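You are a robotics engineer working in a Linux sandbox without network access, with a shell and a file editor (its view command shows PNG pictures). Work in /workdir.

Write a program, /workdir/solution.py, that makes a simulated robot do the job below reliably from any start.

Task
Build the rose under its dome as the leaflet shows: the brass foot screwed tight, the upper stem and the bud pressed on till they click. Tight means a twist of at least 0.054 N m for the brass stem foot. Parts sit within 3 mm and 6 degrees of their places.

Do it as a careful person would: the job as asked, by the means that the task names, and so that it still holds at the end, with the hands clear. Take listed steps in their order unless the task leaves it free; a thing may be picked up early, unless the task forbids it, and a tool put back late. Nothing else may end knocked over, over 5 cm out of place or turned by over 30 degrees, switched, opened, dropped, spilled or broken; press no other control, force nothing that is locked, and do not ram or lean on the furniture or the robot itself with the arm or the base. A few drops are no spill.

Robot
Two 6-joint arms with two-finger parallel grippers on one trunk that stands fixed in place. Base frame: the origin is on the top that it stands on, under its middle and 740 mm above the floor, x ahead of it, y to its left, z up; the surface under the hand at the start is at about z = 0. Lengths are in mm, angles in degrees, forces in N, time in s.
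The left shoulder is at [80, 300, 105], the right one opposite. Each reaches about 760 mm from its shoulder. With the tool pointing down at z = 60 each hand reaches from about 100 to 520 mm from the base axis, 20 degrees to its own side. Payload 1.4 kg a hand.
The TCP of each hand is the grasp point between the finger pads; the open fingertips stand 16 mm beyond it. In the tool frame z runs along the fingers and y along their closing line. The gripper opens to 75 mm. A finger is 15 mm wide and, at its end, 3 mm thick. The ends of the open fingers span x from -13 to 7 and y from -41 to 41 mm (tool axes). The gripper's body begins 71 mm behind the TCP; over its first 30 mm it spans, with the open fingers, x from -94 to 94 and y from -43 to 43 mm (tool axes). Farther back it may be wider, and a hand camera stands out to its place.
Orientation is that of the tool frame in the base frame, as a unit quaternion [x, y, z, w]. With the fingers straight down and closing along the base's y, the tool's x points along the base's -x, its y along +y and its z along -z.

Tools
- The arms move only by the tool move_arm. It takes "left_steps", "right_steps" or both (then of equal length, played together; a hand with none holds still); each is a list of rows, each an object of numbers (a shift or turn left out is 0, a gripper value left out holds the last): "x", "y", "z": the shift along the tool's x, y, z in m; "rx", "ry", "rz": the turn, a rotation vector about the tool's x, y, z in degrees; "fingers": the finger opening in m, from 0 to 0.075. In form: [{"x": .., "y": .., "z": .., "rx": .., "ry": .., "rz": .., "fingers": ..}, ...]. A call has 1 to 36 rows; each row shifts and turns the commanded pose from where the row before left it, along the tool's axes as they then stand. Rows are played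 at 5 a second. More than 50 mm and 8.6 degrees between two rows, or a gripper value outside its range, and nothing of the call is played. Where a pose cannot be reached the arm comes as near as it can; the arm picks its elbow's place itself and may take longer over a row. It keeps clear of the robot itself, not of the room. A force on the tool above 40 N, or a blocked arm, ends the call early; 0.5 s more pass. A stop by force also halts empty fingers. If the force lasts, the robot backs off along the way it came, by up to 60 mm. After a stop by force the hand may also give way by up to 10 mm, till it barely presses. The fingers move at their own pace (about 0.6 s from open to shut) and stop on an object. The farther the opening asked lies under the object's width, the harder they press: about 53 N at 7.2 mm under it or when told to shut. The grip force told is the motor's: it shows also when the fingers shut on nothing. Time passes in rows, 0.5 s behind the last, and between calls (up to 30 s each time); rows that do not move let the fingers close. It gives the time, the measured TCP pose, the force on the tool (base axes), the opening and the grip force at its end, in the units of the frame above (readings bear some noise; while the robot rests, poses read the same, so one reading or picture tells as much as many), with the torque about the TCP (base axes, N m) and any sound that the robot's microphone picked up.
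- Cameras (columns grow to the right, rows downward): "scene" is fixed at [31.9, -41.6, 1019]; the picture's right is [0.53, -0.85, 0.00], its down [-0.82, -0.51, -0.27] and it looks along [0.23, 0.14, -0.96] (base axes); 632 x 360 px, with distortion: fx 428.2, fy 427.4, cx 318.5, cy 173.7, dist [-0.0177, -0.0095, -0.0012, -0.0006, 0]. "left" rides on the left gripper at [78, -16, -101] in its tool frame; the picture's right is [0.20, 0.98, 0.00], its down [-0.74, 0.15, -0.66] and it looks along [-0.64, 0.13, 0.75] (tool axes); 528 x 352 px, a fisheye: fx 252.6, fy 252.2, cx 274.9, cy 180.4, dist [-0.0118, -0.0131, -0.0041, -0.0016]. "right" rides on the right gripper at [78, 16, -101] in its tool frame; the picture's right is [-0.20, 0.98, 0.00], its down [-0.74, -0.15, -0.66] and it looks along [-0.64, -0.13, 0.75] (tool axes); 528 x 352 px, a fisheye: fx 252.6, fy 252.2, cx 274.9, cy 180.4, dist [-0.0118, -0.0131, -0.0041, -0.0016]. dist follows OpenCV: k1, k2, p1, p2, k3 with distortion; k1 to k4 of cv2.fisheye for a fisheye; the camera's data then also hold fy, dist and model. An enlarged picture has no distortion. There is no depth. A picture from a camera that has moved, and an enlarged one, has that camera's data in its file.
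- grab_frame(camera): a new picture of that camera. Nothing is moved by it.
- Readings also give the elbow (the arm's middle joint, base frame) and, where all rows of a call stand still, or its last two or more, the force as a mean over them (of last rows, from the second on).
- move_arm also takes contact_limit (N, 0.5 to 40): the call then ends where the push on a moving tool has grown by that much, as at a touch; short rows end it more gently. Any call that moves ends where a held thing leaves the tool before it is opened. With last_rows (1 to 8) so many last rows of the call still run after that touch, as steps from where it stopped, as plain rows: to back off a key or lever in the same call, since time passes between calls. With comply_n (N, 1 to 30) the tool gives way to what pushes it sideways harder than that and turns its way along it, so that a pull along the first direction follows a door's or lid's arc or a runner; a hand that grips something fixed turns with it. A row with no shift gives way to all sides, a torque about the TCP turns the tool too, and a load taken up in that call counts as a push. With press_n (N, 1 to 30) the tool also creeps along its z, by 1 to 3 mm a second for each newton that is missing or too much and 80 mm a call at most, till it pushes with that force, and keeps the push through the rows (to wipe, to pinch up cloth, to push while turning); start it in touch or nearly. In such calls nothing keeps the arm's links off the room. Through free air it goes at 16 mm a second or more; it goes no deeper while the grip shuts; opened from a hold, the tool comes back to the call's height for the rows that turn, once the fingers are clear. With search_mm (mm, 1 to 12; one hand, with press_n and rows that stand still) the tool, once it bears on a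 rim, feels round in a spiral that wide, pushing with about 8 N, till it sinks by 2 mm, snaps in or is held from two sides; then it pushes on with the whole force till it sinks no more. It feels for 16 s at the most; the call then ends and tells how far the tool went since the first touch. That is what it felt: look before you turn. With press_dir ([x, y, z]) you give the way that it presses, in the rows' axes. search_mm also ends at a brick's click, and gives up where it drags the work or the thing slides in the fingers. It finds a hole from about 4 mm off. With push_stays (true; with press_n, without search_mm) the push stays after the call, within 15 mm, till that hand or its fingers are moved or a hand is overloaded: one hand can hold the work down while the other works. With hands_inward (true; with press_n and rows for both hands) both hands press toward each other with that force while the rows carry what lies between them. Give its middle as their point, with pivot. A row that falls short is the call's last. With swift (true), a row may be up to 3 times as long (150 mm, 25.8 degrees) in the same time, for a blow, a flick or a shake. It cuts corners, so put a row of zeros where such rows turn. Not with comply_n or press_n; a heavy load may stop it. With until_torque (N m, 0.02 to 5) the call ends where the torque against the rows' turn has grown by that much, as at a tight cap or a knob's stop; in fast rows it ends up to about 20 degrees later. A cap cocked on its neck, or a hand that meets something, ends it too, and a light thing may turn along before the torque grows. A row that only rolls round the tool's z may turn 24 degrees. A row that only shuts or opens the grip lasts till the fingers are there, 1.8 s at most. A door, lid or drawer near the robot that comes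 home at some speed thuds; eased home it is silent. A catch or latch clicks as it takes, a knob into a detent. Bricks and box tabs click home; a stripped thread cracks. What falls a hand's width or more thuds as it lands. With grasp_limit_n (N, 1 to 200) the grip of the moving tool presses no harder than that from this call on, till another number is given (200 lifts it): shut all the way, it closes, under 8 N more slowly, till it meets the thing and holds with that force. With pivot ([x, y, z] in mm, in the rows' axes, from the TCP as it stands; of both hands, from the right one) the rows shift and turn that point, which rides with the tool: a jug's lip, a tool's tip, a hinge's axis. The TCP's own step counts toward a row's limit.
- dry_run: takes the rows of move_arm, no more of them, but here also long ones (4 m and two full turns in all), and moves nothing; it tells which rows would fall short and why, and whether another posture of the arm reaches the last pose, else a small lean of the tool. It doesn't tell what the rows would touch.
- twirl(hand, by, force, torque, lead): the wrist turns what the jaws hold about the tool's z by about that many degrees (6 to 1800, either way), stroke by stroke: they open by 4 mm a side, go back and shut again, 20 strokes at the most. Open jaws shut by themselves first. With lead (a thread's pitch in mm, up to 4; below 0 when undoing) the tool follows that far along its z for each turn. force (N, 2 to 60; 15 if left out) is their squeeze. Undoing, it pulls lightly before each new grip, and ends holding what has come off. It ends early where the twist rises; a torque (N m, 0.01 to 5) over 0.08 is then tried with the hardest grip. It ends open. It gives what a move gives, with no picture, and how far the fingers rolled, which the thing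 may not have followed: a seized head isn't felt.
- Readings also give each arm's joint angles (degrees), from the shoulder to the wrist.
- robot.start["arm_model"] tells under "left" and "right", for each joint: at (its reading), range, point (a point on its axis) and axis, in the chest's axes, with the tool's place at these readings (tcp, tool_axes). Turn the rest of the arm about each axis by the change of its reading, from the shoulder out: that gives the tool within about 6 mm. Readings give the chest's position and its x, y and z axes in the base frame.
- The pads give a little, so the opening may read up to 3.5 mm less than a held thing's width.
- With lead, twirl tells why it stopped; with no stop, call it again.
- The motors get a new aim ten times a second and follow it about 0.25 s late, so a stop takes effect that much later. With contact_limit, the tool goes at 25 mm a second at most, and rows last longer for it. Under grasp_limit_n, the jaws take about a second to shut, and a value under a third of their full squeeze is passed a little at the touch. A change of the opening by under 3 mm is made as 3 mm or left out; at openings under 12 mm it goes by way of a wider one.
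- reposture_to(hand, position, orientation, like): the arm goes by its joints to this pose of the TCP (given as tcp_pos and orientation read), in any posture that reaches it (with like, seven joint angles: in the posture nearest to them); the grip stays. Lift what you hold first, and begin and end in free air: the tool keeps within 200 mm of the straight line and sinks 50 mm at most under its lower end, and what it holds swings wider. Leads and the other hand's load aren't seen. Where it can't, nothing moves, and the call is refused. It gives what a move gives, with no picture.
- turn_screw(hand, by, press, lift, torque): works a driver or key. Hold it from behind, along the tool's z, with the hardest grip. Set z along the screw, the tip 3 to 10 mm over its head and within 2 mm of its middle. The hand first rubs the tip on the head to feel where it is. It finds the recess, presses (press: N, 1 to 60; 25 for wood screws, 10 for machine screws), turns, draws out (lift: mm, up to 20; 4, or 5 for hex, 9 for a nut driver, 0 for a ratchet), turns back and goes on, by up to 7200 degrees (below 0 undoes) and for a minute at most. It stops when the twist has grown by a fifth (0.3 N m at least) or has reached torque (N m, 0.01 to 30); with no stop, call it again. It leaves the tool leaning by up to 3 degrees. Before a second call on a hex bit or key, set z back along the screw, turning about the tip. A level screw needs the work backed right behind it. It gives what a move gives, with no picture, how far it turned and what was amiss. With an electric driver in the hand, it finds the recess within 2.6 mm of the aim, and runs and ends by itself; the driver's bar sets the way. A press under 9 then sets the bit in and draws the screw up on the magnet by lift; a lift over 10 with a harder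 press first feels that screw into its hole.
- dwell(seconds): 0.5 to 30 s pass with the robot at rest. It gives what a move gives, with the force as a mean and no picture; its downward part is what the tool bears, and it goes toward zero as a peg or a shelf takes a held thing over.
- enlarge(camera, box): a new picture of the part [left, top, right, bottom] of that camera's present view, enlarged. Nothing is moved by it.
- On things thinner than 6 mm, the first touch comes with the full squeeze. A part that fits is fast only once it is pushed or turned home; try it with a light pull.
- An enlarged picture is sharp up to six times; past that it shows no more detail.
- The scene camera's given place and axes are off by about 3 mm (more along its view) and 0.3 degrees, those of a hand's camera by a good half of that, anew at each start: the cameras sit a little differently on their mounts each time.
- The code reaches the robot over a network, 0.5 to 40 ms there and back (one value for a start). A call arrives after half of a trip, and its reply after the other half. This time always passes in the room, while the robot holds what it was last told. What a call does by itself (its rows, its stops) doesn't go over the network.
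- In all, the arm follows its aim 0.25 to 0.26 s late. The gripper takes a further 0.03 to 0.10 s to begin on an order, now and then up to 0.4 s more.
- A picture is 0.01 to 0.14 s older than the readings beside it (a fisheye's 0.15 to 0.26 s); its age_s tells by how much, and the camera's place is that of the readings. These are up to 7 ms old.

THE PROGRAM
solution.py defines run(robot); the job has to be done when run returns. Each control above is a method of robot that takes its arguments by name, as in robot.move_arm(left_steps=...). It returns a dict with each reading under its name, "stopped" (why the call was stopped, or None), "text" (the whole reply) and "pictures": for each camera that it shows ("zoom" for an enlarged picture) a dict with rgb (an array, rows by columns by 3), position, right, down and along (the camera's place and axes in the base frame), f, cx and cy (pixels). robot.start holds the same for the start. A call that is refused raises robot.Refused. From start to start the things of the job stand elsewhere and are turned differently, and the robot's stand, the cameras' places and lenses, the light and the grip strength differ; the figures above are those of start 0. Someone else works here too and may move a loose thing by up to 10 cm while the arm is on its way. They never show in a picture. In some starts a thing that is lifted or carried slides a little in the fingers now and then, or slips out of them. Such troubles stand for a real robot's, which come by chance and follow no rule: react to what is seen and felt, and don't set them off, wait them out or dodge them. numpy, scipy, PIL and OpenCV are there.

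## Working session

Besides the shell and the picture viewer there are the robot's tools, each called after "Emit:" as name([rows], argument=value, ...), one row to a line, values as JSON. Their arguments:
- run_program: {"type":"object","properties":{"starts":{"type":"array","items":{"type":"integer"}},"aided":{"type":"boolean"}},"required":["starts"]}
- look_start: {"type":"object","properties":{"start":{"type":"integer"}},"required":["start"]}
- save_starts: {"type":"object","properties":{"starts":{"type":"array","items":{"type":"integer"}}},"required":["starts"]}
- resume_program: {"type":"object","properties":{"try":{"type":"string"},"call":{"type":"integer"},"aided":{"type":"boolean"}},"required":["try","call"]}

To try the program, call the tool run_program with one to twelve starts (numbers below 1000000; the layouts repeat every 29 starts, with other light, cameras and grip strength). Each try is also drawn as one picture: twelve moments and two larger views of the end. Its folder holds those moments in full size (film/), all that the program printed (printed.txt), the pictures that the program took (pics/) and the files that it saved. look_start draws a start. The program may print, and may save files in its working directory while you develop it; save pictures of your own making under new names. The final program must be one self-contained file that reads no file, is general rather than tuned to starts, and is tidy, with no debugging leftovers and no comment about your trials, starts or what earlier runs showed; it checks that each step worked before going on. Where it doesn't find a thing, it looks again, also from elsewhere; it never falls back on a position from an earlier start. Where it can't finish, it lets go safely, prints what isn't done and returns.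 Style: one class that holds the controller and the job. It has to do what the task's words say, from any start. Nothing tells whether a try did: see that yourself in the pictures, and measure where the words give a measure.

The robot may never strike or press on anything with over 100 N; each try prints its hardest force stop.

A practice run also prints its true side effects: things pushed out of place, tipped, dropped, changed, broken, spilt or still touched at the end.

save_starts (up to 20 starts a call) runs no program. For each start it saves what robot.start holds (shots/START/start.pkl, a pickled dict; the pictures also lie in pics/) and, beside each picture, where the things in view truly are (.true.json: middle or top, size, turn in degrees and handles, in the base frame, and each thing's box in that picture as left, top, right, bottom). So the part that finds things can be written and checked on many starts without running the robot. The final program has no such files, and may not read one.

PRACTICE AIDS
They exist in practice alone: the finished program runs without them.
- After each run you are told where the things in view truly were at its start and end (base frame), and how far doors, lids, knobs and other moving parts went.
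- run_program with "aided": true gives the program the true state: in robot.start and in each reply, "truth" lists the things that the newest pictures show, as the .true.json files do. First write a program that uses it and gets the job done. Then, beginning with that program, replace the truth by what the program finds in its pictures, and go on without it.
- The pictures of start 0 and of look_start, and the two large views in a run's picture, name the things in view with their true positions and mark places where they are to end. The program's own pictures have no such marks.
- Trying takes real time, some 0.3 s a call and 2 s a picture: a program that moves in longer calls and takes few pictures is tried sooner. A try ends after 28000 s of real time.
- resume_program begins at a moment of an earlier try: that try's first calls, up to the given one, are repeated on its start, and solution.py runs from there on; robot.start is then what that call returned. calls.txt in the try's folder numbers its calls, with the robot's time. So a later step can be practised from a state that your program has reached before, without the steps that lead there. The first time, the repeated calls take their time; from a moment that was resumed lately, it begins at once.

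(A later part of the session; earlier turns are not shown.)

```bash
cd /workdir; cat src/e_look.py src/f_find.py
```

```text
    # ---- Pictures ----

    def picture_mount(self, hand, picture):
        """The camera's pose in the tool, as the picture gives it."""
        R = Rotation.from_matrix(np.c_[picture['right'], picture['down'], picture['along']]).as_matrix()
        return inverse(forward(hand, self.read[hand])) @ pose(R, picture['position'])

    @staticmethod
    def picture_view(picture, camera):
        """A picture with its camera's data, and a mask of what is free to be used."""
        image = cv2.GaussianBlur(np.sqrt(np.asarray(picture['rgb'], np.float32)), (0, 0), 0.8)
        view = SimpleNamespace(image=image, free=np.zeros(image.shape[:2], np.float32), edges=None, paints=None,
                               pose=camera, f=picture['f'], centre=np.array([picture['cx'], picture['cy']]), dist=None)
        view.free[3:-3, 3:-3] = 1
        if picture.get('model') == 'fisheye':
            view.dist, (v, u) = np.array(picture['dist']), np.indices(view.free.shape)
            view.free[(v > 265) | (np.hypot(u - view.centre[0], v - view.centre[1]) > view.f)] = 0
        return view

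    def camera(self, hand, links, errors):
        """The true pose of a hand's camera."""
        tool = self.base_pose(hand, errors) @ forward(hand, links + self.deviation(hand, links, errors))
        return tool @ self.mount[hand] @ pose(rotation(errors[9:12]), errors[6:9])

    def come_to_rest(self, hand):
        for _ in range(4):
            before = self.read[hand]
            if self.resting[hand]:
                return
            self.call('dwell', seconds=0.5)
            self.resting[hand] = abs(self.read[hand] - before).max() < 0.15

    def aimed_lens(self, hand):
        self.lens[hand].pose = self.camera(hand, self.links(hand), self.errors[hand])
        return self.lens[hand]

    def in_sight(self, hand, point):
        lens = self.aimed_lens(hand)
        return visible(lens, project(lens, point[None]))[0]

    def take(self, hand, point=None, radius=None, masked=True):
        """A picture by the hand's camera: the whole of it, or enlarged round a point."""
        self.come_to_rest(hand)
        lens, links = self.aimed_lens(hand), self.links(hand)
        distance = np.inf if point is None else norm(point - lens.pose[:3, 3])
        if point is None:
            picture = self.call('grab_frame', camera=hand)['pictures'][hand]
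        else:
            half, size = max(36, lens.f * np.arctan(radius / distance)), np.array(lens.free.shape[::-1])
            middle = np.clip(project(lens, point), 30, size - 30)
            box = np.r_[np.maximum(middle - half, 0), np.minimum(middle + half, size)]
            picture = self.call('enlarge', camera=hand, box=[int(v) for v in box])['pictures']['zoom']
        view = self.picture_view(picture, lens.pose)
        view.hand, view.links = hand, links
        if masked:
            mask_fingers(view, self.tool(hand), self.opening(hand))
            self.mask_arm(view, OTHER[hand], distance)
        return view

    def mask_arm(self, view, hand, within):
        """Masks what of an arm is within that distance of the camera."""
        mask_fingers(view, self.tool(hand), self.opening(hand), within)
        centres, radii, _ = self.spheres(hand, self.joints(hand), self.opening(hand), None)
        for centre, radius in zip(centres, radii):
            if radius and norm(centre - view.pose[:3, 3]) < within:
                cover(view, centre + ring(radius, 0, 12) @ swing(UP, centre - view.pose[:3, 3]).T)

    def glance(self, hand):
        """Takes a wide picture and keeps it for the search."""
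        self.glances.append(self.take(hand))
        return self.glances[-1]

    def close_up(self, hand, name, T, reach):
        shape = PARTS[name]
        view = self.take(hand, apply(T, [0, 0, shape.middle]), np.hypot(shape.radius, shape.middle) + reach)
        read_colours(view, {other: U for other, U in self.things.items() if other != name})
        return view

    def viewpoints(self, hand, point, distance, elevation, count=2000):
        """Joint angles of free poses from which the camera sees the point beyond the fingertips."""
        u = self.random.uniform(size=(7, count))
        R = (turn(2, heading_of(point - arm_base(hand)) + 50 * u[0] - 25) @ turn(1, 10 - 75 * u[1])
             @ turn(0, 60 * u[2] - 30) @ DOWNWARD @ turn(2, 200 * u[3] - 100))
        ray = unit(np.c_[0.5 * u[4] - 0.25, -0.22 - 0.25 * u[5], np.ones(count)]) @ self.mount[hand][:3, :3].T
        seen = self.mount[hand][:3, 3] + ray * (distance[0] + (distance[1] - distance[0]) * u[6])[:, None]
        poses = pose(R, point - (R @ seen[..., None])[..., 0])
        steep = 90 - angle_between((R @ ray[..., None])[..., 0], -UP)
        q, gap = self.room(hand, poses[(steep > elevation[0]) & (steep < elevation[1])], margin=5)
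        return q[gap > 15]

    def look_at(self, hand, point, distance, elevation=(25, 80), unlike=()):
        """Moves to a near viewpoint with a clear view, or to one whose joint angles differ most from those given."""
        for stretch in (1, 1.3, 1.7, 2.2):
            q = self.viewpoints(hand, point, np.array(distance) * stretch, elevation)
            if len(q) > 5:
                cost = norm((q - self.joints(hand)) * LEVERS)
                if len(unlike):
                    cost = 0.02 * cost - norm((q[:, None] - np.array(unlike)) * [2, 1.5, 1.5, 1, 1, 0.6]).min(1)
                eyes = (self.tool(hand, q) @ self.mount[hand])[:, None, :3, 3]
                sight = point + (eyes - point) * np.linspace(0.25, 1, 10)[:, None]
                others = [name for name, T in self.things.items() if norm(T[:2, 3] - point[:2]) > 10]
                cost += 40 * np.maximum(20 - self.thing_distances(sight, others).min(1), 0)
                return self.travel(hand, q[np.argsort(cost)[:4]])
        raise RuntimeError('no viewpoint for the %s hand' % hand)

    def lookout(self, hand, q=HOME):
        """Goes to one of the high postures from which the camera overlooks the table."""
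        if abs(self.read[hand] - q).max() > 3:
            self.travel(hand, [q + self.deviation(hand, q, self.errors[hand])])

    # ---- Calibration ----

    def measure_mount(self, hand):
        """Finds the camera's place on the hand from the outline of the open fingers."""
        self.grip(hand, 75)
        for q in (HOME, *LOOKOUTS):
            self.lookout(hand, q)
            view = self.take(hand, apply(self.tool(hand), [0, 0, 4]), 52, masked=False)
            fit = locate(view, FINGERS, [self.tool(hand)], covariance(2.5, 2.5, 0.15, 0.15), 6)
            self.show(view, [(FINGERS, fit.pose)], 'fingers %.2f' % fit.quality)  # dev
            if fit.quality > 0.6:
                self.mount[hand] = inverse(fit.pose) @ view.pose
                break
        self.grip(hand, 30)

    def sight_plinth(self, hand, guess, reach):
        """Fits the plinth in an enlarged picture; tells whether it is there. The survey calibrates with each fit."""
        view = self.take(hand, apply(guess, [0, 0, 20]), 72 + reach)
        self.mask_built(view, guess)
        eye, ray, guesses = view.pose[:3, 3], guess[:3, 3] - view.pose[:3, 3], []
        for slip in (0, -2.5, 2.5, -5, 5, -7.5, 7.5) if reach > 15 and self.ceiling else (0,):
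            R = rotation(slip * unit(np.cross(ray, UP)))
            guesses.append(pose(R.T, eye + ray * ray[2] / min((R @ ray)[2], ray[2] / 2)))
        fit = locate(view, PARTS['plinth'], guesses, covariance(15, 15, 4 if len(guesses) > 1 else 1), reach, keep=4)
        self.show(view, [(PARTS['plinth'], fit.pose)], 'plinth %.2f' % fit.quality)  # dev
        if fit.quality < 0.43 or fit.shown < 0.5:
            return False
        self.set_plinth(fit.pose)
        if self.ceiling:
            spot, misfit = self.sightings[-1].spot if self.sightings else 0, self.misfit
            self.sightings.append(SimpleNamespace(hand=hand, links=view.links, spot=spot,
                                                  seen=inverse(view.pose) @ fit.pose))
            self.calibrate()
            if self.misfit > misfit + 15 and len(self.sightings) > 1:
                self.sightings[-1].spot += 1
                self.calibrate()
        return True

    def calibrate(self):
        """Finds joint offsets, camera mounts and bending such that all sightings show a level plinth on its spots."""
        spots, groups = self.sightings[-1].spot + 1, []
        for hand in HANDS:
            own = [(s.links, s.seen, s.spot) for s in self.sightings if s.hand == hand]
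            if own:
                groups.append((hand, *map(np.array, zip(*own))))

        def misses(x):
            errors = dict(zip(HANDS, USUAL_ERRORS + x[:40].reshape(2, 20) * ERROR_SPREAD))
            places = np.c_[x[40:].reshape(-1, 2), np.full(spots, BOARD_TOP + 20)]
            out = [x[:40]]
            for hand, links, seen, spot in groups:
                T = self.camera(hand, links, errors[hand]) @ seen
                noise = 0.2 + norm(seen[:, :3, 3])[:, None] / 700
                out.append(((T[:, :3, 3] + 20 * T[:, :3, 2] - places[spot]) / noise).ravel())
                out.append((np.degrees(T[:, :2, 2]) / 0.2).ravel())
            return np.concatenate(out)

        start = least_squares(misses, np.r_[np.zeros(40), np.tile(self.things['plinth'][:2, 3], spots)], max_nfev=4)
        found = least_squares(misses, start.x, loss='soft_l1', f_scale=2, ftol=1e-4)
        self.note('calibration', len(self.sightings), 'spots', spots, 'cost', found.cost, 'max', abs(found.fun[40:]).max(), found.x[3:6] * 2.5, found.x[23:26] * 2.5, found.x[-2:], level=2)  # dev
        self.errors, self.misfit = dict(zip(HANDS, USUAL_ERRORS + found.x[:40].reshape(2, 20) * ERROR_SPREAD)), found.cost
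        self.base = {hand: self.base_pose(hand, self.errors[hand]) for hand in HANDS}
        self.set_plinth(pose(None, [*found.x[-2:], BOARD_TOP]))
        for view in self.glances:
            view.pose = self.camera(view.hand, view.links, self.errors[view.hand])

    def study_plinth(self, hand, distance):
        """Looks at the plinth from two postures that differ most from those before."""
        self.lookout(OTHER[hand])
        sighted = 0
        for _ in range(5):
            known = [s.links for s in self.sightings if s.hand == hand]
            self.look_at(hand, apply(self.things['plinth'], [0, 0, 20]), distance, unlike=known)
            reach = 25 if len(known) < 4 else 10
            sighted += self.sight_plinth(hand, self.things['plinth'], reach) or self.seek_plinth(hand)
            if sighted > 1 and len(known) > 2:
                return

    # ---- Measuring ----

    def set_plinth(self, T):
        for name in ['plinth', *self.built]:
            self.things[name] = T @ pose(None, [0, 0, PARTS[name].seat])

    def mask_built(self, view, T):
        for name in self.built:
            if name != 'dome':
                mask_part(view, name, T @ pose(None, [0, 0, PARTS[name].seat]))

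    def lose(self, name):
        """Gives up the belief in a thing's place."""
        self.things.pop(name, None)
        raise RuntimeError('the %s is not where it was' % PARTS[name].title)

    def measure(self, hand, name, reach, spread):
        """Fits a part once more from where the hand is."""
        T = self.things[name]
        view = self.close_up(hand, name, T, reach + 5)
        fit = fit_part(view, name, T, spread, reach)
        self.report('measure', name, view, fit, T)  # dev
        if fit is None:
            self.lose(name)
        self.things[name] = fit.pose

    def measure_load(self, hand, eye, slack=1.):
        """Fits the part in a hand, in a picture by this or the other hand; gives the picture."""
        load = self.held[hand]
        self.come_to_rest(hand)
        for slack in (slack, 3):
            tool = self.tool(hand)
            view = self.close_up(eye, load.name, tool @ load.pose, 10 + 4 * slack)
            sizes = [3, 1, 3, 1.5, 6, 1.5] if eye == hand else [6, 6, 6, 2, 2, 2]
            A = np.kron(np.eye(2), tool[:3, :3]) * sizes * slack
            fit = fit_part(view, load.name, tool @ load.pose, A @ A.T, 2 + 2 * sizes[0] * slack)
            self.report('load', load.name, view, fit, tool @ load.pose)  # dev
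            if fit:
                load.pose = inverse(tool) @ fit.pose
                return view
        if self.grip(hand, 0, load.grip.force) < load.grip.width - 4.5:
            self.held[hand] = None
        load.worn += 1
        raise RuntimeError('the %s is not seen in the hand' % PARTS[load.name].title)

    def measure_plinth(self, hand, close=(), reach=6):
        """Fits the plinth with what is built on it, past the part in the hand."""
        shape, T, load = assembly(self.built), self.things['plinth'], self.held[hand]
        views = [self.take(hand, apply(T, [0, 0, 25]), 72 + reach), *close]
        for view in views if load else ():
            mask_part(view, load.name, self.tool(hand) @ load.pose)
            view.edges = None
        level, spread = pose(None, T[:3, 3]), covariance(reach, 3, 0.4)
        fit = locate(views[0], shape, [level], spread, reach)
        self.note('base', fit.quality, fit.shown, fit.pose[:3, 3] - T[:3, 3])  # dev
        if fit.quality < 0.3:
            self.show(views[0], [(shape, fit.pose)], 'nobase %.2f' % fit.quality)  # dev
            self.lose('plinth')
        fit = refine(views, shape, fit.pose, shifted(level, fit.pose[:3, 3] - T[:3, 3]), spread, (4, 2.5, 1.5, 1))
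        for view in views: self.show(view, [(shape, fit.pose)], 'base %.2f' % fit.quality)  # dev
        self.set_plinth(fit.pose)

    # ---- Finding things ----

    def survey(self):
        """Calibrates both arms, and finds the furniture and all things."""
        if self.board is None:
            for hand in HANDS:
                self.lookout(OTHER[hand])
                self.measure_mount(hand)
                for q in (*LOOKOUTS, HOME):
                    self.lookout(hand, q)
                    self.seek_plinth(hand)
            self.find('plinth')
            for hand in HANDS:
                self.study_plinth(hand, (280, 380))
            self.find_furniture()
        self.find('dome')
        self.ceiling = ABOVE_PARTS
        for hand in HANDS:
            self.study_plinth(hand, (160, 230))
        self.seek_parts(self.glances)
        self.ceiling = 0

    def find_furniture(self):
        """Finds the board and the leaflet's lower edge by their outlines."""
        corners = BOARD_HALF * [(1, 1, 0), (1, -1, 0), (-1, -1, 0), (-1, 1, 0), (1, 1, 0)]
        board, strength = best_placing(fused(self.glances, BOARD_TOP, edge_maps), corners, np.arange(-15, 15.1, 0.75))
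        beyond = apply(inverse(board), map_points(0))[..., 0] > BOARD_HALF[0] + 10
        edge, strength2 = best_placing(fused(self.glances, 1, edge_maps), np.array([(0, -210., 0), (0, 210, 0)]),
                                       np.arange(-9, 9.1, 0.75), beyond)
        self.note('furniture', board[:3, 3], strength, edge[:3, 3], strength2)  # dev
        if min(strength, strength2) < 0.2:
            raise RuntimeError('board and leaflet were not found')
        self.board, self.leaflet = board, leaflet_pose(edge)

    def seek_plinth(self, hand):
        """Sights the plinth where a wide picture shows a large circle."""
        maps = edge_maps(*top_view(self.glance(hand), 16))
        votes = np.max([outline_votes(maps, ring(r)) for r in range(52, 77, 4)], 0)
        known = self.things.get('plinth')
        return any(self.sight_plinth(hand, pose(None, [*place, BOARD_TOP]), 35)
                   for place, strength in map_peaks(votes, 2, 60)
                   if strength > 0.28 and (known is None or norm(place - known[:2, 3]) < 150))

    def seek_dome(self, hand):
        """Fits the dome where a wide picture shows brass at the height of its knob."""
        brass = fused([self.glance(hand)], 180, colours)[BRASS - 1]
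        for place, strength in map_peaks(cv2.GaussianBlur(brass, (0, 0), 8 / CELL), 3, 40):
            if strength > 0.08:
                T = pose(None, [*place, self.floor_height([*place, 0])])
                view = self.close_up(hand, 'dome', T, 20)
                fit = locate(view, PARTS['dome'], [T], covariance(12, 1.5, 0.7), 20, T)
                self.report('dome %.2f' % strength, 'dome', view, fit, T)  # dev
                if fit.quality > 0.42 and fit.shown > 0.5:
                    self.things['dome'] = fit.pose
                    return True
        return False

    def unexplained(self, views):
        """The place where the pictures show most of the parts' colours apart from the known things, or None."""
        face = [(-LEAFLET_HALF[0], y, z) for y in (-230, 230) for z in (38 - LEAFLET_HALF[2], LEAFLET_HALF[2])]
        brass = {'dome': np.r_[ring(20, 150), ring(20, 186)], 'plinth': np.r_[ring(14, 20), ring(14, 50)]}
        for view in views:
            cover(view, apply(self.leaflet, face))
            for name, T in self.things.items():
                if name in brass:
                    cover(view, apply(T, brass[name]))
                else:
                    mask_part(view, name, T)
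        score = cv2.GaussianBlur(fused(views, 16, colours).sum(0), (0, 0), 14 / CELL)
        for place, strength in map_peaks(score, 12, 35):
            if strength > 0.08 and all(norm(place - false) > 25 for false in self.false_places):
                self.note('blob', place, strength)  # dev
                return place
        return None

    def inspect(self, place):
        """Looks at what lies at a place, from above and from the side; notes it if it is a loose part."""
        point, views = np.r_[place, self.floor_height([*place, 0]) + 12], []
        for hand in sorted(HANDS, key=lambda hand: norm(point - arm_base(hand))):
            self.lookout(OTHER[hand])
            for elevation in ((55, 85), (20, 45)):
                if len(views) < 2 and len(self.viewpoints(hand, point, (160, 300), elevation)) > 20:
                    self.look_at(hand, point, (160, 220), elevation)
                    views.append(self.take(hand, point, 62))
                    read_colours(views[-1], {n: T for n, T in self.things.items() if n in self.built})
            if len(views) > 1:
                break
        fit = views and identify(views, [name for name in LOOSE if name not in self.built], point - 12 * UP)
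        for view in views: self.report('inspect', fit.name, view, fit, pose(None, point))  # dev
        if not fit or fit.likeness < 0.6:
            return self.false_places.append(place)
        T = fit.pose
        if tilt_of(T) < (3 if fit.name == 'leaf' else 6):
            middle = apply(T, [0, 0, PARTS[fit.name].middle])
            T = pose(swing(T[:3, 2], UP) @ T[:3, :3], middle - PARTS[fit.name].middle * UP)
        self.things[fit.name] = T

    def seek_parts(self, views):
        """Inspects each place that the pictures leave unexplained."""
        for _ in range(12):
            place = self.unexplained(views)
            if place is None:
                return
            self.inspect(place)
            for view in views:
                cover(view, np.r_[ring(22, 5), ring(22, 25)] + [*place, 0])

    def seek(self, hand, name):
        """Looks for a thing from where the hand is; tells whether it is known then."""
        if name in LOOSE:
            self.seek_parts([self.take(hand)])
            return name in self.things
        return self.seek_dome(hand) if name == 'dome' else self.seek_plinth(hand)

    def find(self, name):
        """Looks for a thing that isn't known: from where the hands are, from the lookouts, and all over from near."""
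        if name in self.things or any(self.seek(hand, name) for hand in HANDS):
            return
        ceiling = self.ceiling
        self.ceiling = max(ceiling, ABOVE_PARTS if name in LOOSE else ABOVE_DOME if name == 'dome' else 170)
        try:
            for q, hand in product((HOME, *LOOKOUTS), HANDS):
                self.lookout(OTHER[hand])
                self.lookout(hand, q)
                if self.seek(hand, name):
                    return
            self.false_places = []
            for y, x in product((0, 150, 300, 450, -150, -300, -450), (180, 320, 460)):
                hand = HANDS[y < 0]
                self.lookout(OTHER[hand])
                with suppress(RuntimeError):
                    self.look_at(hand, np.array([x, y, 20.]), (240, 320), (40, 85))
                if self.seek(hand, name):
                    return
        finally:
            self.ceiling = ceiling
        raise RuntimeError('the %s was not found' % PARTS[name].title)

    def refresh(self):
        """Brings both hands home and looks whether a part has turned up at a new place."""
        for hand in HANDS:
            self.lookout(hand)
        self.seek_parts([self.take(hand) for hand in HANDS])

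    def watch(self, eye):
        """A resting hand checks that dome and plinth stand where they were seen."""
        middles = {name: apply(self.things[name], [0, 0, PARTS[name].middle]) for name in ('plinth', 'dome')
                   if name in self.things and name not in self.built}
        middles = {name: middle for name, middle in middles.items() if self.in_sight(eye, middle)}
        if self.ceiling > ABOVE_PARTS or self.held[eye] or not middles:
            return
        points = np.array(list(middles.values()))
        view = self.take(eye, points.mean(0), norm(points[0] - points[-1]) / 2 + 100)
        load = self.held[OTHER[eye]]
        if load and load.name != 'dome':
            mask_part(view, load.name, self.tool(OTHER[eye]) @ load.pose)
        for name in middles:
            T = self.things[name]
            if name == 'plinth':
                self.mask_built(view, T)
            fit = locate(view, PARTS[name], [T], covariance(4, 2, 0.5), 6, T, 1)
            self.note('watch', eye, name, fit.quality, fit.shown, fit.pose[:3, 3] - T[:3, 3], level=2)  # dev
            if fit.quality < 0.35 and fit.shown > 0.6:
                self.show(view, [(PARTS[name], fit.pose)], 'watch %.2f' % fit.quality)  # dev
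                if self.seek(eye, name) and norm(self.things[name][:3, 3] - T[:3, 3]) > 12:
                    raise RuntimeError('the %s has been moved' % PARTS[name].title)
```

```bash
cd /workdir; cat src/g_plan.py src/h_handle.py
```

```text
    # ---- Planning ----

    def rate(self, hand, poses, back=STANDOFF, lift=LIFT, **options):
        """How roomy each tool pose is, drawn back and lifted as well; below zero it can't be taken."""
        score = np.full(len(poses), 30.)
        for way in (poses, shifted(poses, lift * UP), backed(poses, back)):
            live = np.flatnonzero(score > 0)
            q, gap = self.room(hand, way[live], guided=True, both=False, load=None, **options)
            spare = np.minimum(gap - 4, 2.5 * (self.joint_margin(hand, q) - 3.5))
            spare = np.minimum(spare, 30 - 0.1 * np.nan_to_num(abs(q[:, 4:] - [90, 0]).sum(1)))
            score[live] = np.minimum(score[live], spare)
        return score

    def rate_seat(self, hand, name, grasp, ignore=()):
        """The best score with which a part in this grasp goes on its seat, and the tool's pose there."""
        shape, poses = PARTS[name], self.seat(name) @ pose(turn(2, SPINS)) @ grasp
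        scores = self.rate(hand, poses, lift=shape.entry + 16, opening=shape.grip.release, ignore=[name, *ignore])
        return scores.max(), poses[scores.argmax()]

    def plan_pick(self, name, T, ignore=()):
        """The best way to take a part at pose T.

        It is direct if an upright part can then go on its seat, or another one can be handed over."""
        shape, plans, upright = PARTS[name], [], tilt_of(T) < 45
        if upright:
            ways = [(shape.grip, shape.tilts, True), (shape.grip, (-24, -12, 0, 24, 36, 48), False)]
        else:
            ways = [(shape.below, np.arange(-75, -256, -10), True), (shape.grip, np.arange(50, 311, 10), False)]
        for hand, (grip, tilts, direct) in product(HANDS, ways):
            spins = SPINS[::6] if name == 'leaf' else SPINS if upright else np.arange(0, 360, 4)
            grasps = grasp_pose(grip, *grid(tilts, spins))
            poses, scores = T @ grasps, np.full(len(grasps), -99.)
            down = poses[:, 2, 2] < -0.25
            scores[down] = self.rate(hand, poses[down], opening=grip.opening, ignore=[name, *ignore])
            scores = scores.reshape(len(tilts), -1)
            for rank, tilt in enumerate(tilts):
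                if name == 'leaf' and tilt:
                    scores[rank, ::2] = -99
                k = rank * len(spins) + scores[rank].argmax()
                score = scores.flat[k]
                if upright and direct and score > 0:
                    score = min(score, self.rate_seat(hand, name, grasps[k], ignore)[0])
                cost = 1.8 * rank if upright and direct else 0.08 * angle_between(poses[k, :3, 2], -UP)
                worth = min(score, AMPLE) + 0.1 * score - cost + 30 * (score > 0) * (1 + direct)
                plans.append(SimpleNamespace(name=name, hand=hand, grip=grip, grasp=grasps[k], score=score, worth=worth,
                                             direct=direct and score > 0))
                plans[-1].tilt = tilt  # dev
        return max(plans, key=lambda plan: plan.worth)

    def free_spots(self, name):
        """Places on the board for a part, and how much room it has at each."""
        x, y = grid(np.arange(-110, 111, 22), np.arange(-286, 287, 22))
        radius, local = max(PARTS[name].radius, 25), np.c_[x, y]
        inside = (abs(local) < BOARD_HALF[:2] - radius - 12).all(1)
        inside &= norm(local[:, None] - BOARD_PEGS).min(1) > radius + 12
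        spots = apply(self.board, np.c_[local, np.full(len(x), BOARD_TOP)][inside])
        gaps = self.thing_distances(spots + 10 * UP, set(self.things) - {name}) - radius
        return spots[gaps > 10], gaps[gaps > 10]

    def plan_parking(self, hand):
        """A pose on the board for the load, best a near one from which the work can go on."""
        load, best = self.held[hand], (-np.inf, None)
        spots, gaps = self.free_spots(load.name)
        poses = pose(turn(2, SPINS[::3]), spots[:, None]) @ load.rest
        scores = self.rate(hand, poses.reshape(-1, 4, 4) @ inverse(load.pose), opening=load.grip.release)
        scores = scores.reshape(len(spots), -1)
        scores = np.where(scores > 0, np.minimum(scores, AMPLE) + self.random.uniform(0, 2, scores.shape), -999)
        worth = scores.max(1) - 0.02 * norm(spots - self.tool(hand)[:3, 3])
        worth += 0.3 * np.minimum(gaps, 150) if load.name == 'dome' else 0.15 * np.minimum(gaps, 50)
        order = np.argsort(-worth - self.random.uniform(0, 5, len(spots)))
        for k in order[worth[order] > -500][:20]:
            T = poses[k, scores[k].argmax()]
            onward = self.plan_pick(load.name, T)
            best = max(best, (worth[k] + onward.worth, T), key=lambda item: item[0])
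            if onward.direct and onward.score > 10:
                break
        if best[1] is None:
            raise RuntimeError('no place to put the %s down' % PARTS[load.name].title)
        self.note('parking', load.name, best[1][:3, 3], best[0])  # dev
        return best[1]

    def plan_meeting(self, giver, count=12000):
        """A low pose for the load at which the other hand can take it from its top, and that hand's grasp."""
        taker, load = OTHER[giver], self.held[giver]
        grip = PARTS[load.name].above
        tilts, spins = grid((0, 12, 24), SPINS[::6] if load.name == 'leaf' else SPINS[::2])
        grasps = grasp_pose(grip, tilts, spins)
        mine, theirs = hand_spheres(giver, load.grip.release), hand_spheres(taker, grip.opening)
        apart = sphere_gap(apply(inverse(load.pose), mine[0]), mine[1], apply(grasps, theirs[0]), theirs[1])
        attitudes = Rotation.from_quat(self.random.normal(size=(count, 4))).as_matrix()
        attitudes *= np.where(attitudes[:, 2:, 2:] > 0.2, [1, -1, -1], 1)
        places = self.random.uniform(size=(count, 3)) ** [1, 1, 1.7]
        giving = pose(attitudes, [170, -220, 55] + places * [270, 440, 260])
        room = self.rate(giver, giving, 50, 10, opening=load.grip.release) - 6
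        m, k = [a.astype(int) for a in grid(np.flatnonzero(room > 0), np.flatnonzero(apart > min(8, apart.max() - 1)))]
        taking = giving[m] @ load.pose @ grasps[k]
        q = self.solve(taker, taking)
        worth = 0.5 * np.minimum(apart[k], 20) - 0.06 * giving[m, 2, 3] - 0.25 * tilts[k]
        score = np.minimum(room[m], 2.5 * self.joint_margin(taker, q) - 15)
        few = np.argsort(-np.where(score > 0, worth + np.minimum(score, AMPLE), -999))[:1000]
        arms = self.spheres(giver, self.solve(giver, giving[m[few]]), 30, None), self.spheres(taker, q[few], 30, None)
        gap = sphere_gap(*[a for centres, radii, _ in arms for a in (centres[:, radii > 20], radii[radii > 20])])
        score = np.fmin(np.minimum(score[few], self.rate(taker, taking[few], 70, 10, opening=grip.opening) - 6), gap - 10)
        best = few[np.where(score > 0, np.minimum(score, AMPLE) + worth[few], -999).argmax()]
        self.note('meeting', load.name, giving[m[best], :3, 3], 'tilt', tilts[k[best]], 'apart', apart[k[best]], 'n', (score > 0).sum(), score[few == best])  # dev
        if score.max() <= 0:
            raise RuntimeError('the hands have no place to meet')
        return giving[m[best]], grasps[k[best]]

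    def plan_screwing(self):
        """Hand, tilt and the widest range of spins with which the foot can be held on its seat."""
        options, grip = [], PARTS['foot'].grip
        for hand, tilt in product(HANDS, (0, 6, -6, 12, -12)):
            poses = self.seat('foot', 2) @ grasp_pose(grip, tilt, SPINS)
            free = self.rate(hand, poses, 10, 10, opening=grip.opening, ignore=['foot']) > 4
            roll, run = self.solve(hand, poses)[:, 5], 0
            for k in range(2 * len(SPINS)):
                joined = abs(roll[k % len(SPINS)] - roll[(k - 1) % len(SPINS)]) < 40
                run = free[k % len(SPINS)] * (run * joined + 1)
                if run > 3:
                    span = 10. * min(run - 1, 18)
                    options.append((span - 6 * abs(tilt), hand, tilt, 10. * k - span, 10. * k))
        if not options:
            raise RuntimeError('no room to turn the foot')
        return max(options)[1:]

    # ---- Taking and placing ----

    def pick(self, hand, name, grip, grasp, standoffs=(STANDOFF, 10)):
        """Closes in on a part by sight and grips it; grasp is the tool's pose in the part's frame."""
        self.grip(hand, grip.opening)
        self.go_to(hand, backed(self.things[name] @ grasp, standoffs[0]))
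        for standoff, reach in zip(standoffs, (10, 4, 3)):
            if standoff < standoffs[0]:
                self.slide(hand, backed(self.things[name] @ grasp, standoff), 5)
            self.measure(hand, name, reach, covariance(reach, reach / 2 if self.held[OTHER[hand]] else 1.5, 2, 4))
        self.settle(hand, backed(self.things[name] @ grasp, 5), weights=(1.2, 1.2, 0.8, 0.5, 0.5, 0.15))
        self.close_on(hand, name, grip, self.things[name] @ grasp)

    def close_on(self, hand, name, grip, tool):
        """Goes the last bit to a tool pose and grips the part there."""
        self.settle(hand, tool, weights=(1.2, 1.2, 1.2, 0.5, 0.5, 0.15), tries=4, learn=False)
        width = self.grip(hand, 0, grip.force)
        self.note('gripped', name, hand, width, 'miss', self.tool(hand)[:3, 3] - tool[:3, 3], level=0)  # dev
        if not -4.5 < width - grip.width < 7:
            self.grip(hand, grip.opening)
            raise RuntimeError('the fingers missed the %s' % PARTS[name].title)
        T = self.things.pop(name)
        rest, axis = np.eye(4), T[:3, :3] @ [0, 0, PARTS[name].middle]
        if tilt_of(T) > 45 and not self.held[OTHER[hand]]:
            lowest = (PARTS[name].patches @ T[2, :3]).min()
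            rest = pose(T[:3, :3], [-axis[0], -axis[1], -lowest])
        self.held[hand] = SimpleNamespace(name=name, pose=inverse(self.tool(hand)) @ T, grip=grip, rest=rest, worn=0)

    def lift(self, plan):
        """Takes a part up."""
        hand = plan.hand
        self.note('lift', plan.name, hand, 'tilt', plan.tilt, 'score', plan.score, 'direct', plan.direct, level=0)  # dev
        self.lookout(OTHER[hand])
        self.pick(hand, plan.name, plan.grip, plan.grasp)
        self.slide(hand, shifted(self.tool(hand), LIFT * UP), 5)
        self.measure_load(hand, hand)

    def open_up(self, hand):
        """Lets the load go where it is."""
        load = self.held[hand]
        if not self.held[OTHER[hand]]:
            self.things[load.name] = self.tool(hand) @ load.pose
        self.held[hand] = None
        self.relax(hand)
        self.grip(hand, load.grip.release, 8)

    def let_go(self, hand):
        self.open_up(hand)
        self.slide(hand, backed(self.tool(hand), 8), 2, learn=False)
        self.slide(hand, backed(self.tool(hand), STANDOFF - 8), 5)

    def hand_over(self, giver):
        """Passes a part that is held by its lower end to the other hand, which takes its top."""
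        taker, load = OTHER[giver], self.held[giver]
        load.worn += 1
        self.lookout(taker)
        giving, grasp = self.plan_meeting(giver)
        self.go_to(giver, giving)
        self.measure_load(giver, giver)
        self.things[load.name] = self.tool(giver) @ load.pose
        self.pick(taker, load.name, PARTS[load.name].above, grasp, (70, STANDOFF, 10))
        self.let_go(giver)
        self.measure_load(taker, taker)

    def tool_for(self, hand, T, spun):
        """The tool pose that puts the load at T, turned about its axis as near as can be to the tool pose spun."""
        grasp = self.held[hand].pose
        R = spun[:3, :3] @ grasp[:3, :3]
        return pose(swing(R[:, 2], T[:3, 2]) @ R, T[:3, 3]) @ inverse(grasp)

    def seat(self, name, above=0.):
        return self.things['plinth'] @ pose(None, [0, 0, PARTS[name].seat + above])

    def offset(self, hand, target):
        """Where the load is, counted from a target pose."""
        return (self.tool(hand) @ self.held[hand].pose - target)[:3, 3]

    def lower(self, hand, target, spun, stop, patience):
        """Lowers the load in small steps, and feels round where it catches; gives the height that is left."""
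        height, stuck = self.offset(hand, target)[2], 0
        for _ in range(30):
            if height < stop or stuck >= (patience if height > stop + 2 else min(patience, 3)):
                break
            aside = (stuck > 1) * min(0.3 * stuck, 1.2) * turn(2, 137.5 * stuck)[:, 0]
            goal = self.tool_for(hand, shifted(target, max(height - 2.5, stop - 1) * UP + aside), spun)
            q = self.trim(hand, goal, self.held[hand].pose[:3, 3], (2, 2, 1.2, 0.7, 0.7, 0.1))[1]
            self.follow(hand, np.linspace(self.joints(hand), q, 4)[1:], learn=False, push=min(stuck, 2))
            last, height = height, self.offset(hand, target)[2]
            self.note('  down', stuck, self.offset(hand, target), 'ft', self.readings[hand + '_ft_force'])  # dev
            stuck = 0 if last - height > 0.7 else stuck + 1
        return height

    def park(self, hand):
        """Puts the load down on a free spot of the board, upright if it is held by its top."""
        load = self.held[hand]
        self.lookout(OTHER[hand])
        target = self.plan_parking(hand)
        spun = target @ inverse(load.pose)
        self.go_to(hand, shifted(spun, 25 * UP))
        if load.worn < 5:
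            self.measure_load(hand, hand)
        goal = self.tool_for(hand, target, spun)
        self.slide(hand, shifted(goal, 8 * UP), 4)
        self.settle(hand, shifted(goal, 5 * UP), load.pose[:3, 3], (0.4, 0.4, 0.5, 0.7, 0.7, 0.1))
        target[:2, 3] += self.offset(hand, target)[:2]
        self.lower(hand, target, spun, -4, 2)
        self.let_go(hand)
        R = self.things[load.name][:3, :3]
        self.things[load.name] = pose(swing(R[:, 2], target[:3, 2]) @ R, target[:3, 3])
        self.parked.add(load.name)
        self.measure(hand, load.name, 6, covariance(4, 1.5, 1, 5))

    def align(self, hand, eye, spun, above, tolerance):
        """Brings the load over its seat by sight."""
        load = self.held[hand]
        weights, point = np.array([1, 1, 0.27, 0.4, 0.4, 0.07]) / tolerance, load.pose[:3, 3]
        for _ in range(4):
            self.measure_plinth(eye, [self.measure_load(hand, eye, 0.5)])
            goal, point = self.tool_for(hand, self.seat(load.name, above), spun), load.pose[:3, 3]
            self.note('offset', load.name, self.offset(hand, self.seat(load.name)), tilt_of(self.tool(hand) @ load.pose))  # dev
            if self.trim(hand, goal, point, weights)[0] < 1:
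                return
            if norm(goal[:3, 3] - self.tool(hand)[:3, 3]) > 14:
                self.slide(hand, goal, 4)
            self.settle(hand, goal, point, 1.35 * weights)

    def press(self, hand):
        """Pushes the load down with a growing force; tells whether it clicked."""
        self.relax(hand)
        q, unloaded, clicks, force = self.joints(hand), self.aim[hand] - self.biased[hand], self.clicks, 4
        with suppress(RuntimeError):
            while force < 38 and self.clicks == clicks:
                self.play(hand, [unloaded + self.bias(hand, q, force + more) for more in (1, 2, 3, 4, 4, 4)])
                force += 4
                self.note('  press', force, self.readings[hand + '_ft_force'], self.clicks - clicks)  # dev
            self.play(hand, [unloaded + self.bias(hand, q, less) for less in np.linspace(force, 0, 8)])
        return self.clicks > clicks

    def mount_load(self, hand, spun):
        """Carries the load over its seat, lowers it, presses it home if it has to click, and lets go."""
        load = self.held[hand]
        name, shape = load.name, PARTS[load.name]
        eye = OTHER[hand] if name == 'dome' else hand
        load.worn += 1
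        over = self.tool_for(hand, self.seat(name, shape.entry + 16), spun)
        if norm(self.offset(hand, self.seat(name))[:2]) < 15:
            self.slide(hand, shifted(self.tool(hand), (over - self.tool(hand))[2, 3] * UP), 4, learn=False)
        else:
            self.lookout(OTHER[hand])
        self.go_to(hand, over)
        if name == 'dome':
            self.look_at(eye, apply(self.seat(name), 110 * UP), (260, 330), (10, 40))
            for above in (shape.entry + 4, 100, 50):
                self.align(hand, eye, spun, above, 2.5)
        self.align(hand, eye, spun, *((14, 1.1) if name == 'dome' else (shape.entry + 5, 0.67)))
        clicks = self.clicks
        height = self.lower(hand, self.seat(name), spun, shape.stop, 3 if name == 'dome' else 9)
        self.note('lowered', name, height, level=0)  # dev
        if height > shape.stop + 2:
            raise RuntimeError('the %s does not go down to its seat' % shape.title)
        if name in CLICKING:
            if self.clicks == clicks and not self.press(hand):
                raise RuntimeError('the %s did not click' % shape.title)
            self.built.append(name)
        if self.held[hand]:
            self.let_go(hand)
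        self.check_seat(eye, name)

    def seat_offset(self, eye, name):
        """Looks at a part on the plinth; gives its pose counted from its seat."""
        self.measure_plinth(eye)
        T = inverse(self.seat(name)) @ self.things.get(name, self.seat(name))
        self.things[name] = self.seat(name, np.clip(T[2, 3], 0, 4)) @ pose(swing(T[:3, 2], UP) @ T[:3, :3])
        self.measure(eye, name, 6, covariance(1.2, 4, 2.5, 8))
        return inverse(self.seat(name)) @ self.things[name]

    def check_seat(self, eye, name):
        """Counts a part as built once it is seen on its seat."""
        if name not in self.built:
            T = self.seat_offset(eye, name)
            self.note('seated', name, T[:3, 3], tilt_of(T), level=0)  # dev
            if norm(T[:2, 3]) > 3 or T[2, 3] > (7 if name == 'foot' else 2.8) or tilt_of(T) > 7:
                raise RuntimeError('the %s does not sit right' % PARTS[name].title)
            self.built.append(name)
        self.set_plinth(self.things['plinth'])

    # ---- Screwing ----

    def swing_round(self, hand, tilt, start, end, height, sink=0., stride=7., **options):
        """Turns the tool about the foot's axis from one spin to another."""
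        t = eased(4 + int(abs(end - start) / stride))
        grasps = grasp_pose(PARTS['foot'].grip, tilt, start + (end - start) * t)
        path = self.solve(hand, self.seat('foot') @ pose(None, (height - sink * t)[:, None] * UP) @ grasps)
        if self.joint_margin(hand, path).min() < -1:
            raise RuntimeError('out of reach for the %s arm' % hand)
        self.follow(hand, path, **options)

    def stroke(self, hand, tilt, spin, end, height, twists):
        """Turns the gripped foot clockwise piece by piece; tells whether the twist has risen, twice running."""
        risen = False
        while spin > end + 5:
            piece = min(spin - end, 25 if risen else 60)
            self.swing_round(hand, tilt, spin, spin - piece, height, piece / 360, 4, learn=False, push=3)
            spin, height, twist = spin - piece, height - piece / 360, self.readings[hand + '_moment'][2]
            self.note('  twist', spin, twist, 'lag', (self.aim[hand] - self.links(hand) - self.biased[hand])[5], 'h', height)  # dev
            if twist < np.median(twists) + 0.08:
                twists.append(twist)
                risen = False
            elif risen:
                return True, spin
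            else:
                risen = True
        return False, spin

    def screw(self):
        """Turns the foot home stroke by stroke, with a light grip that slips before the thread can strip."""
        hand, tilt, low, high = self.plan_screwing()
        self.note('screwing', hand, tilt, low, high, level=0)  # dev
        grip = hold(**{**vars(PARTS['foot'].grip), 'force': 12})
        grasp, twists, spin, tight = grasp_pose(grip, tilt, high), [0.05], None, False
        self.lookout(OTHER[hand])
        self.grip(hand, grip.opening)
        self.go_to(hand, backed(self.seat('foot') @ grasp, STANDOFF))
        for stroke in range(40):
            height = self.seat_height(hand)
            self.note('stroke', stroke, 'height', height, 'tight', tight, level=0)  # dev
            if tight and height < 1.2:
                return self.slide(hand, backed(self.tool(hand), STANDOFF), 4)
            self.watch(OTHER[hand])
            if spin is None:
                self.slide(hand, backed(self.seat('foot', height) @ grasp, 5), 4)
            else:
                self.swing_round(hand, tilt, spin, high, height)
                self.measure_plinth(hand)
            self.things['foot'] = self.seat('foot', height)
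            self.close_on(hand, 'foot', grip, self.seat('foot', height) @ grasp)
            try:
                tight, spin = self.stroke(hand, tilt, high, low, height, twists)
            finally:
                if self.held[hand]:
                    self.open_up(hand)
                self.set_plinth(self.things['plinth'])
        raise RuntimeError('the foot did not come tight')

    def seat_height(self, hand):
        """How far the foot stands above its seat."""
        self.built.remove('foot')
        T = self.seat_offset(hand, 'foot')
        self.built.append('foot')
        return T[2, 3]
```

```bash
cd /workdir; cat src/i_job.py; ls runs | tail -5
```

```text
    # ---- The job ----

    def retract(self, hand):
        """From the start pose back and up, away from whatever stands ahead."""
        self.anchor(hand)
        back = shifted(self.tool(hand), [-55, 0, 25])
        self.slide(hand, back, 15, opening=30)
        self.slide(hand, pose(turn(1, -20) @ DOWNWARD, [min(back[0, 3] - 40, 270), back[1, 3], 235]), 25)

    def withdraw(self):
        """After trouble: empty fingers draw back out of tight places, and a load is lifted clear."""
        if all(self.held.values()):
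            self.let_go(next(hand for hand in HANDS if self.held[hand].grip is PARTS[self.held[hand].name].below))
        for hand in sorted(HANDS, key=lambda hand: bool(self.held[hand])):
            load = self.held[hand]
            if load:
                self.things.pop(load.name, None)
            for _ in range(3):
                if self.clearance(hand, self.joints(hand)[None])[0] < 10:
                    goal = shifted(self.tool(hand), 15 * UP) if load else backed(self.tool(hand), 15)
                    with suppress(RuntimeError):
                        self.slide(hand, goal, 4, learn=False)

    def fetch(self, name):
        """Takes a part up, or first a loose thing that is in its way."""
        self.find(name)
        T = self.things[name]
        plan = self.plan_pick(name, T)
        if plan.score <= 0 or (name in self.parked and not plan.direct):
            for other in set(ORDER) & set(self.things) - {name, *self.built}:
                if self.plan_pick(name, T, [other]).worth > plan.worth + 20:
                    aside = self.plan_pick(other, self.things[other])
                    if aside.score > 0:
                        return self.lift(aside)
        if plan.score < -16:
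            raise RuntimeError('the %s cannot be reached' % PARTS[name].title)
        self.lift(plan)

    def advance(self, name):
        """Takes the next step toward having a part on its seat, from whatever state the work is in."""
        hand = next((hand for hand in HANDS if self.held[hand]), None)
        load = hand and self.held[hand]
        self.find('plinth')
        if not load or load.name != 'dome':
            self.find('dome')
        if not load:
            return self.fetch(name)
        if load.name == name and load.worn < 3:
            if load.grip is PARTS[name].below:
                return self.hand_over(hand)
            score, spun = self.rate_seat(hand, name, inverse(load.pose))
            if load.grip is PARTS[name].grip and tilt_of(load.rest) < 45 and score > 0:
                return self.mount_load(hand, spun)
        load.worn += 1
        self.park(hand)

    def persist(self, step, done=None, troubles=10):
        """Repeats a step till it has run through and its aim is met."""
        for _ in range(40):
            try:
                step()
                if done is None or done():
                    return
            except RuntimeError as trouble:
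                self.note('TROUBLE', trouble, level=0)  # dev
                troubles -= 1
                if not troubles:
                    raise
                with suppress(RuntimeError):
                    self.withdraw()
        raise RuntimeError('the work makes no headway')

    def finish(self):
        """Puts down what is still held and takes the hands away."""
        for hand in HANDS:
            with suppress(RuntimeError):
                self.persist(lambda: self.held[hand] and self.park(hand), troubles=3)
        for hand in sorted(HANDS, key=lambda hand: -self.tool(hand)[2, 3]):
            with suppress(RuntimeError):
                self.persist(lambda: self.lookout(hand), troubles=3)

    def run(self):
        try:
            for hand in HANDS:
                self.persist(lambda: self.retract(hand))
            self.persist(self.survey)
            for name in ORDER:
                self.checkpoint(name)  # dev
                self.persist(self.refresh)
                self.persist(lambda: self.advance(name), lambda: name in self.built)
                if name == 'foot':
                    self.checkpoint('screw')  # dev
                    self.persist(self.screw)
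        except RuntimeError as trouble:
            missing = ', '.join(PARTS[name].title for name in ORDER if name not in self.built)
            print('Stopped, because %s. Not in place: %s.' % (trouble, missing))
        self.finish()


def run(robot):
    RoseBuilder(robot).run()
039_start40
039_start41
039_start42
039_start43
040_start38
```

```bash
cd /workdir/runs/040_start38; grep -n -E "twist|stroke|screwing|STOP|TROUBLE|TEXT|gripped" dev.log | cut -c1-190 | head -130
```

```text
99:173   405 gripped moss left 56.20 miss [-0.56  0.59 -0.14]
143:232   515 gripped foot left 17.30 miss [-0.33  0.11 -0.73]
160:258   570 gripped foot right 5.50 miss [ 0.32 -0.83 -0.4 ]
195:316   688 gripped foot right 18.00 miss [ 0.45  0.11 -0.45]
224:354   757 screwing left 0 250.00 430.00
237:371   793 stroke 0 height 2.40 tight False
240:376   804 gripped foot left 18.20 miss [-0.05 -0.38 -0.28]
241:377   809   twist 370.00 0.07 lag -0.76 h 2.23
242:378   815   twist 310.00 0.02 lag -0.55 h 2.07
243:379   821   twist 250.00 0.03 lag -0.81 h 1.90
246:384   824 stroke 1 height 3.40 tight False
250:390   841 gripped foot left 18.00 miss [-0.44 -0.21 -0.25]
251:391   847   twist 370.00 0.08 lag -0.72 h 3.23
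252:392   852   twist 310.00 0.04 lag -0.77 h 3.07
253:393   858   twist 250.00 0.00 lag -0.42 h 2.90
256:398   862 stroke 2 height 2.77 tight False
260:404   878 gripped foot left 17.80 miss [-0.34 -0.69 -0.3 ]
261:405   884   twist 370.00 0.09 lag -1.14 h 2.60
262:406   890   twist 310.00 0.07 lag -0.62 h 2.43
263:407   896   twist 250.00 0.06 lag -0.77 h 2.27
266:412   899 stroke 3 height 2.39 tight False
270:418   916 gripped foot left 17.00 miss [ 0.5   0.18 -0.42]
271:419   921   twist 370.00 0.02 lag -0.83 h 2.23
272:420   927   twist 310.00 0.07 lag -0.62 h 2.06
273:421   933   twist 250.00 0.04 lag -0.86 h 1.89
276:426   936 stroke 4 height 1.90 tight False
280:432   953 gripped foot left 17.00 miss [0.04 0.13 0.41]
281:433   958   twist 370.00 0.05 lag -0.72 h 1.73
282:434   964   twist 310.00 0.06 lag -0.81 h 1.57
283:435   970   twist 250.00 0.05 lag -0.63 h 1.40
286:440   974 stroke 5 height 1.37 tight False
290:446   990 gripped foot left 17.00 miss [-0.25  0.37  0.73]
291:447   996   twist 370.00 0.05 lag -0.78 h 1.20
292:448  1002   twist 310.00 0.10 lag -0.94 h 1.04
293:449  1007   twist 250.00 0.08 lag -0.69 h 0.87
296:454  1011 stroke 6 height 0.82 tight False
300:461  1029 gripped foot left 17.00 miss [0.43 0.32 0.05]
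301:462  1035   twist 370.00 0.08 lag -0.85 h 0.65
302:463  1041   twist 310.00 0.07 lag -0.53 h 0.48
303:464  1047   twist 250.00 0.10 lag -0.90 h 0.32
306:469  1050 stroke 7 height 0.18 tight False
310:478  1074 gripped foot left 17.00 miss [-0.02  0.7  -0.02]
311:479  1079   twist 370.00 0.07 lag -1.05 h 0.01
312:480  1085   twist 310.00 0.07 lag -0.57 h -0.16
313:481  1091   twist 250.00 0.10 lag -0.92 h -0.32
316:486  1094 stroke 8 height -0.10 tight False
320:492  1111 gripped foot left 17.00 miss [-0.15 -0.13 -0.23]
321:493  1117   twist 370.00 0.07 lag -0.54 h -0.27
322:494  1122   twist 310.00 0.14 lag -1.04 h -0.43
323:495  1128   twist 250.00 0.12 lag -1.01 h -0.60
326:500  1132 stroke 9 height -0.05 tight False
330:506  1148 gripped foot left 18.20 miss [-0.12  0.4  -0.45]
331:507  1154   twist 370.00 0.06 lag -0.68 h -0.22
332:508  1160   twist 310.00 0.13 lag -1.07 h -0.38
333:509  1166   twist 250.00 0.13 lag -1.16 h -0.55
336:514  1169 stroke 10 height -0.06 tight False
340:523  1192 gripped foot left 18.20 miss [-0.47 -0.51  0.2 ]
341:524  1198   twist 370.00 0.05 lag -0.39 h -0.23
342:525  1204   twist 310.00 0.16 lag -1.21 h -0.39
343:526  1208   twist 285.00 0.08 lag -0.98 h -0.46
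344:527  1211 STOP left stopped in row 11 (left hand): the held thing left the tool; the commanded pose is now the measured one [ 49.42  24.15  88.83  65.89  84.6  -50.22] aim [ 49.57  22.25
345:528  1212 TROUBLE the left arm was stopped: stopped in row 11 (left hand): the held thing left the tool; the commanded pose is now the measured one
346:531  1220 screwing left 0 250.00 430.00
359:545  1246 stroke 0 height -1.29 tight False
362:551  1260 gripped foot left 18.20 miss [-0.08 -0.37 -0.31]
363:552  1265   twist 370.00 0.05 lag -0.87 h -1.46
364:553  1271   twist 310.00 0.15 lag -1.01 h -1.63
365:554  1275   twist 285.00 0.13 lag -1.07 h -1.70
368:559  1279 stroke 1 height 0.26 tight True
375:578  1322 gripped leaf left 13.20 miss [-0.01 -0.1   1.03]
425:651  1457 gripped stem right 12.50 miss [ 0.51 -0.33 -0.06]
440:671  1501 TROUBLE the upper stem is not where it was
450:697  1567 gripped stem left 16.10 miss [-0.64  0.2  -0.17]
476:740  1655 gripped stem left 15.60 miss [-0.21 -0.36 -0.58]
511:796  1759 gripped cup left 58.10 miss [-0.47 -0.61 -0.12]
544:848  1860 gripped bud left 36.50 miss [-1.21  0.43 -0.3 ]
581:905  1972 gripped dome left 22.80 miss [-0.79 -0.55 -0.8 ]
```

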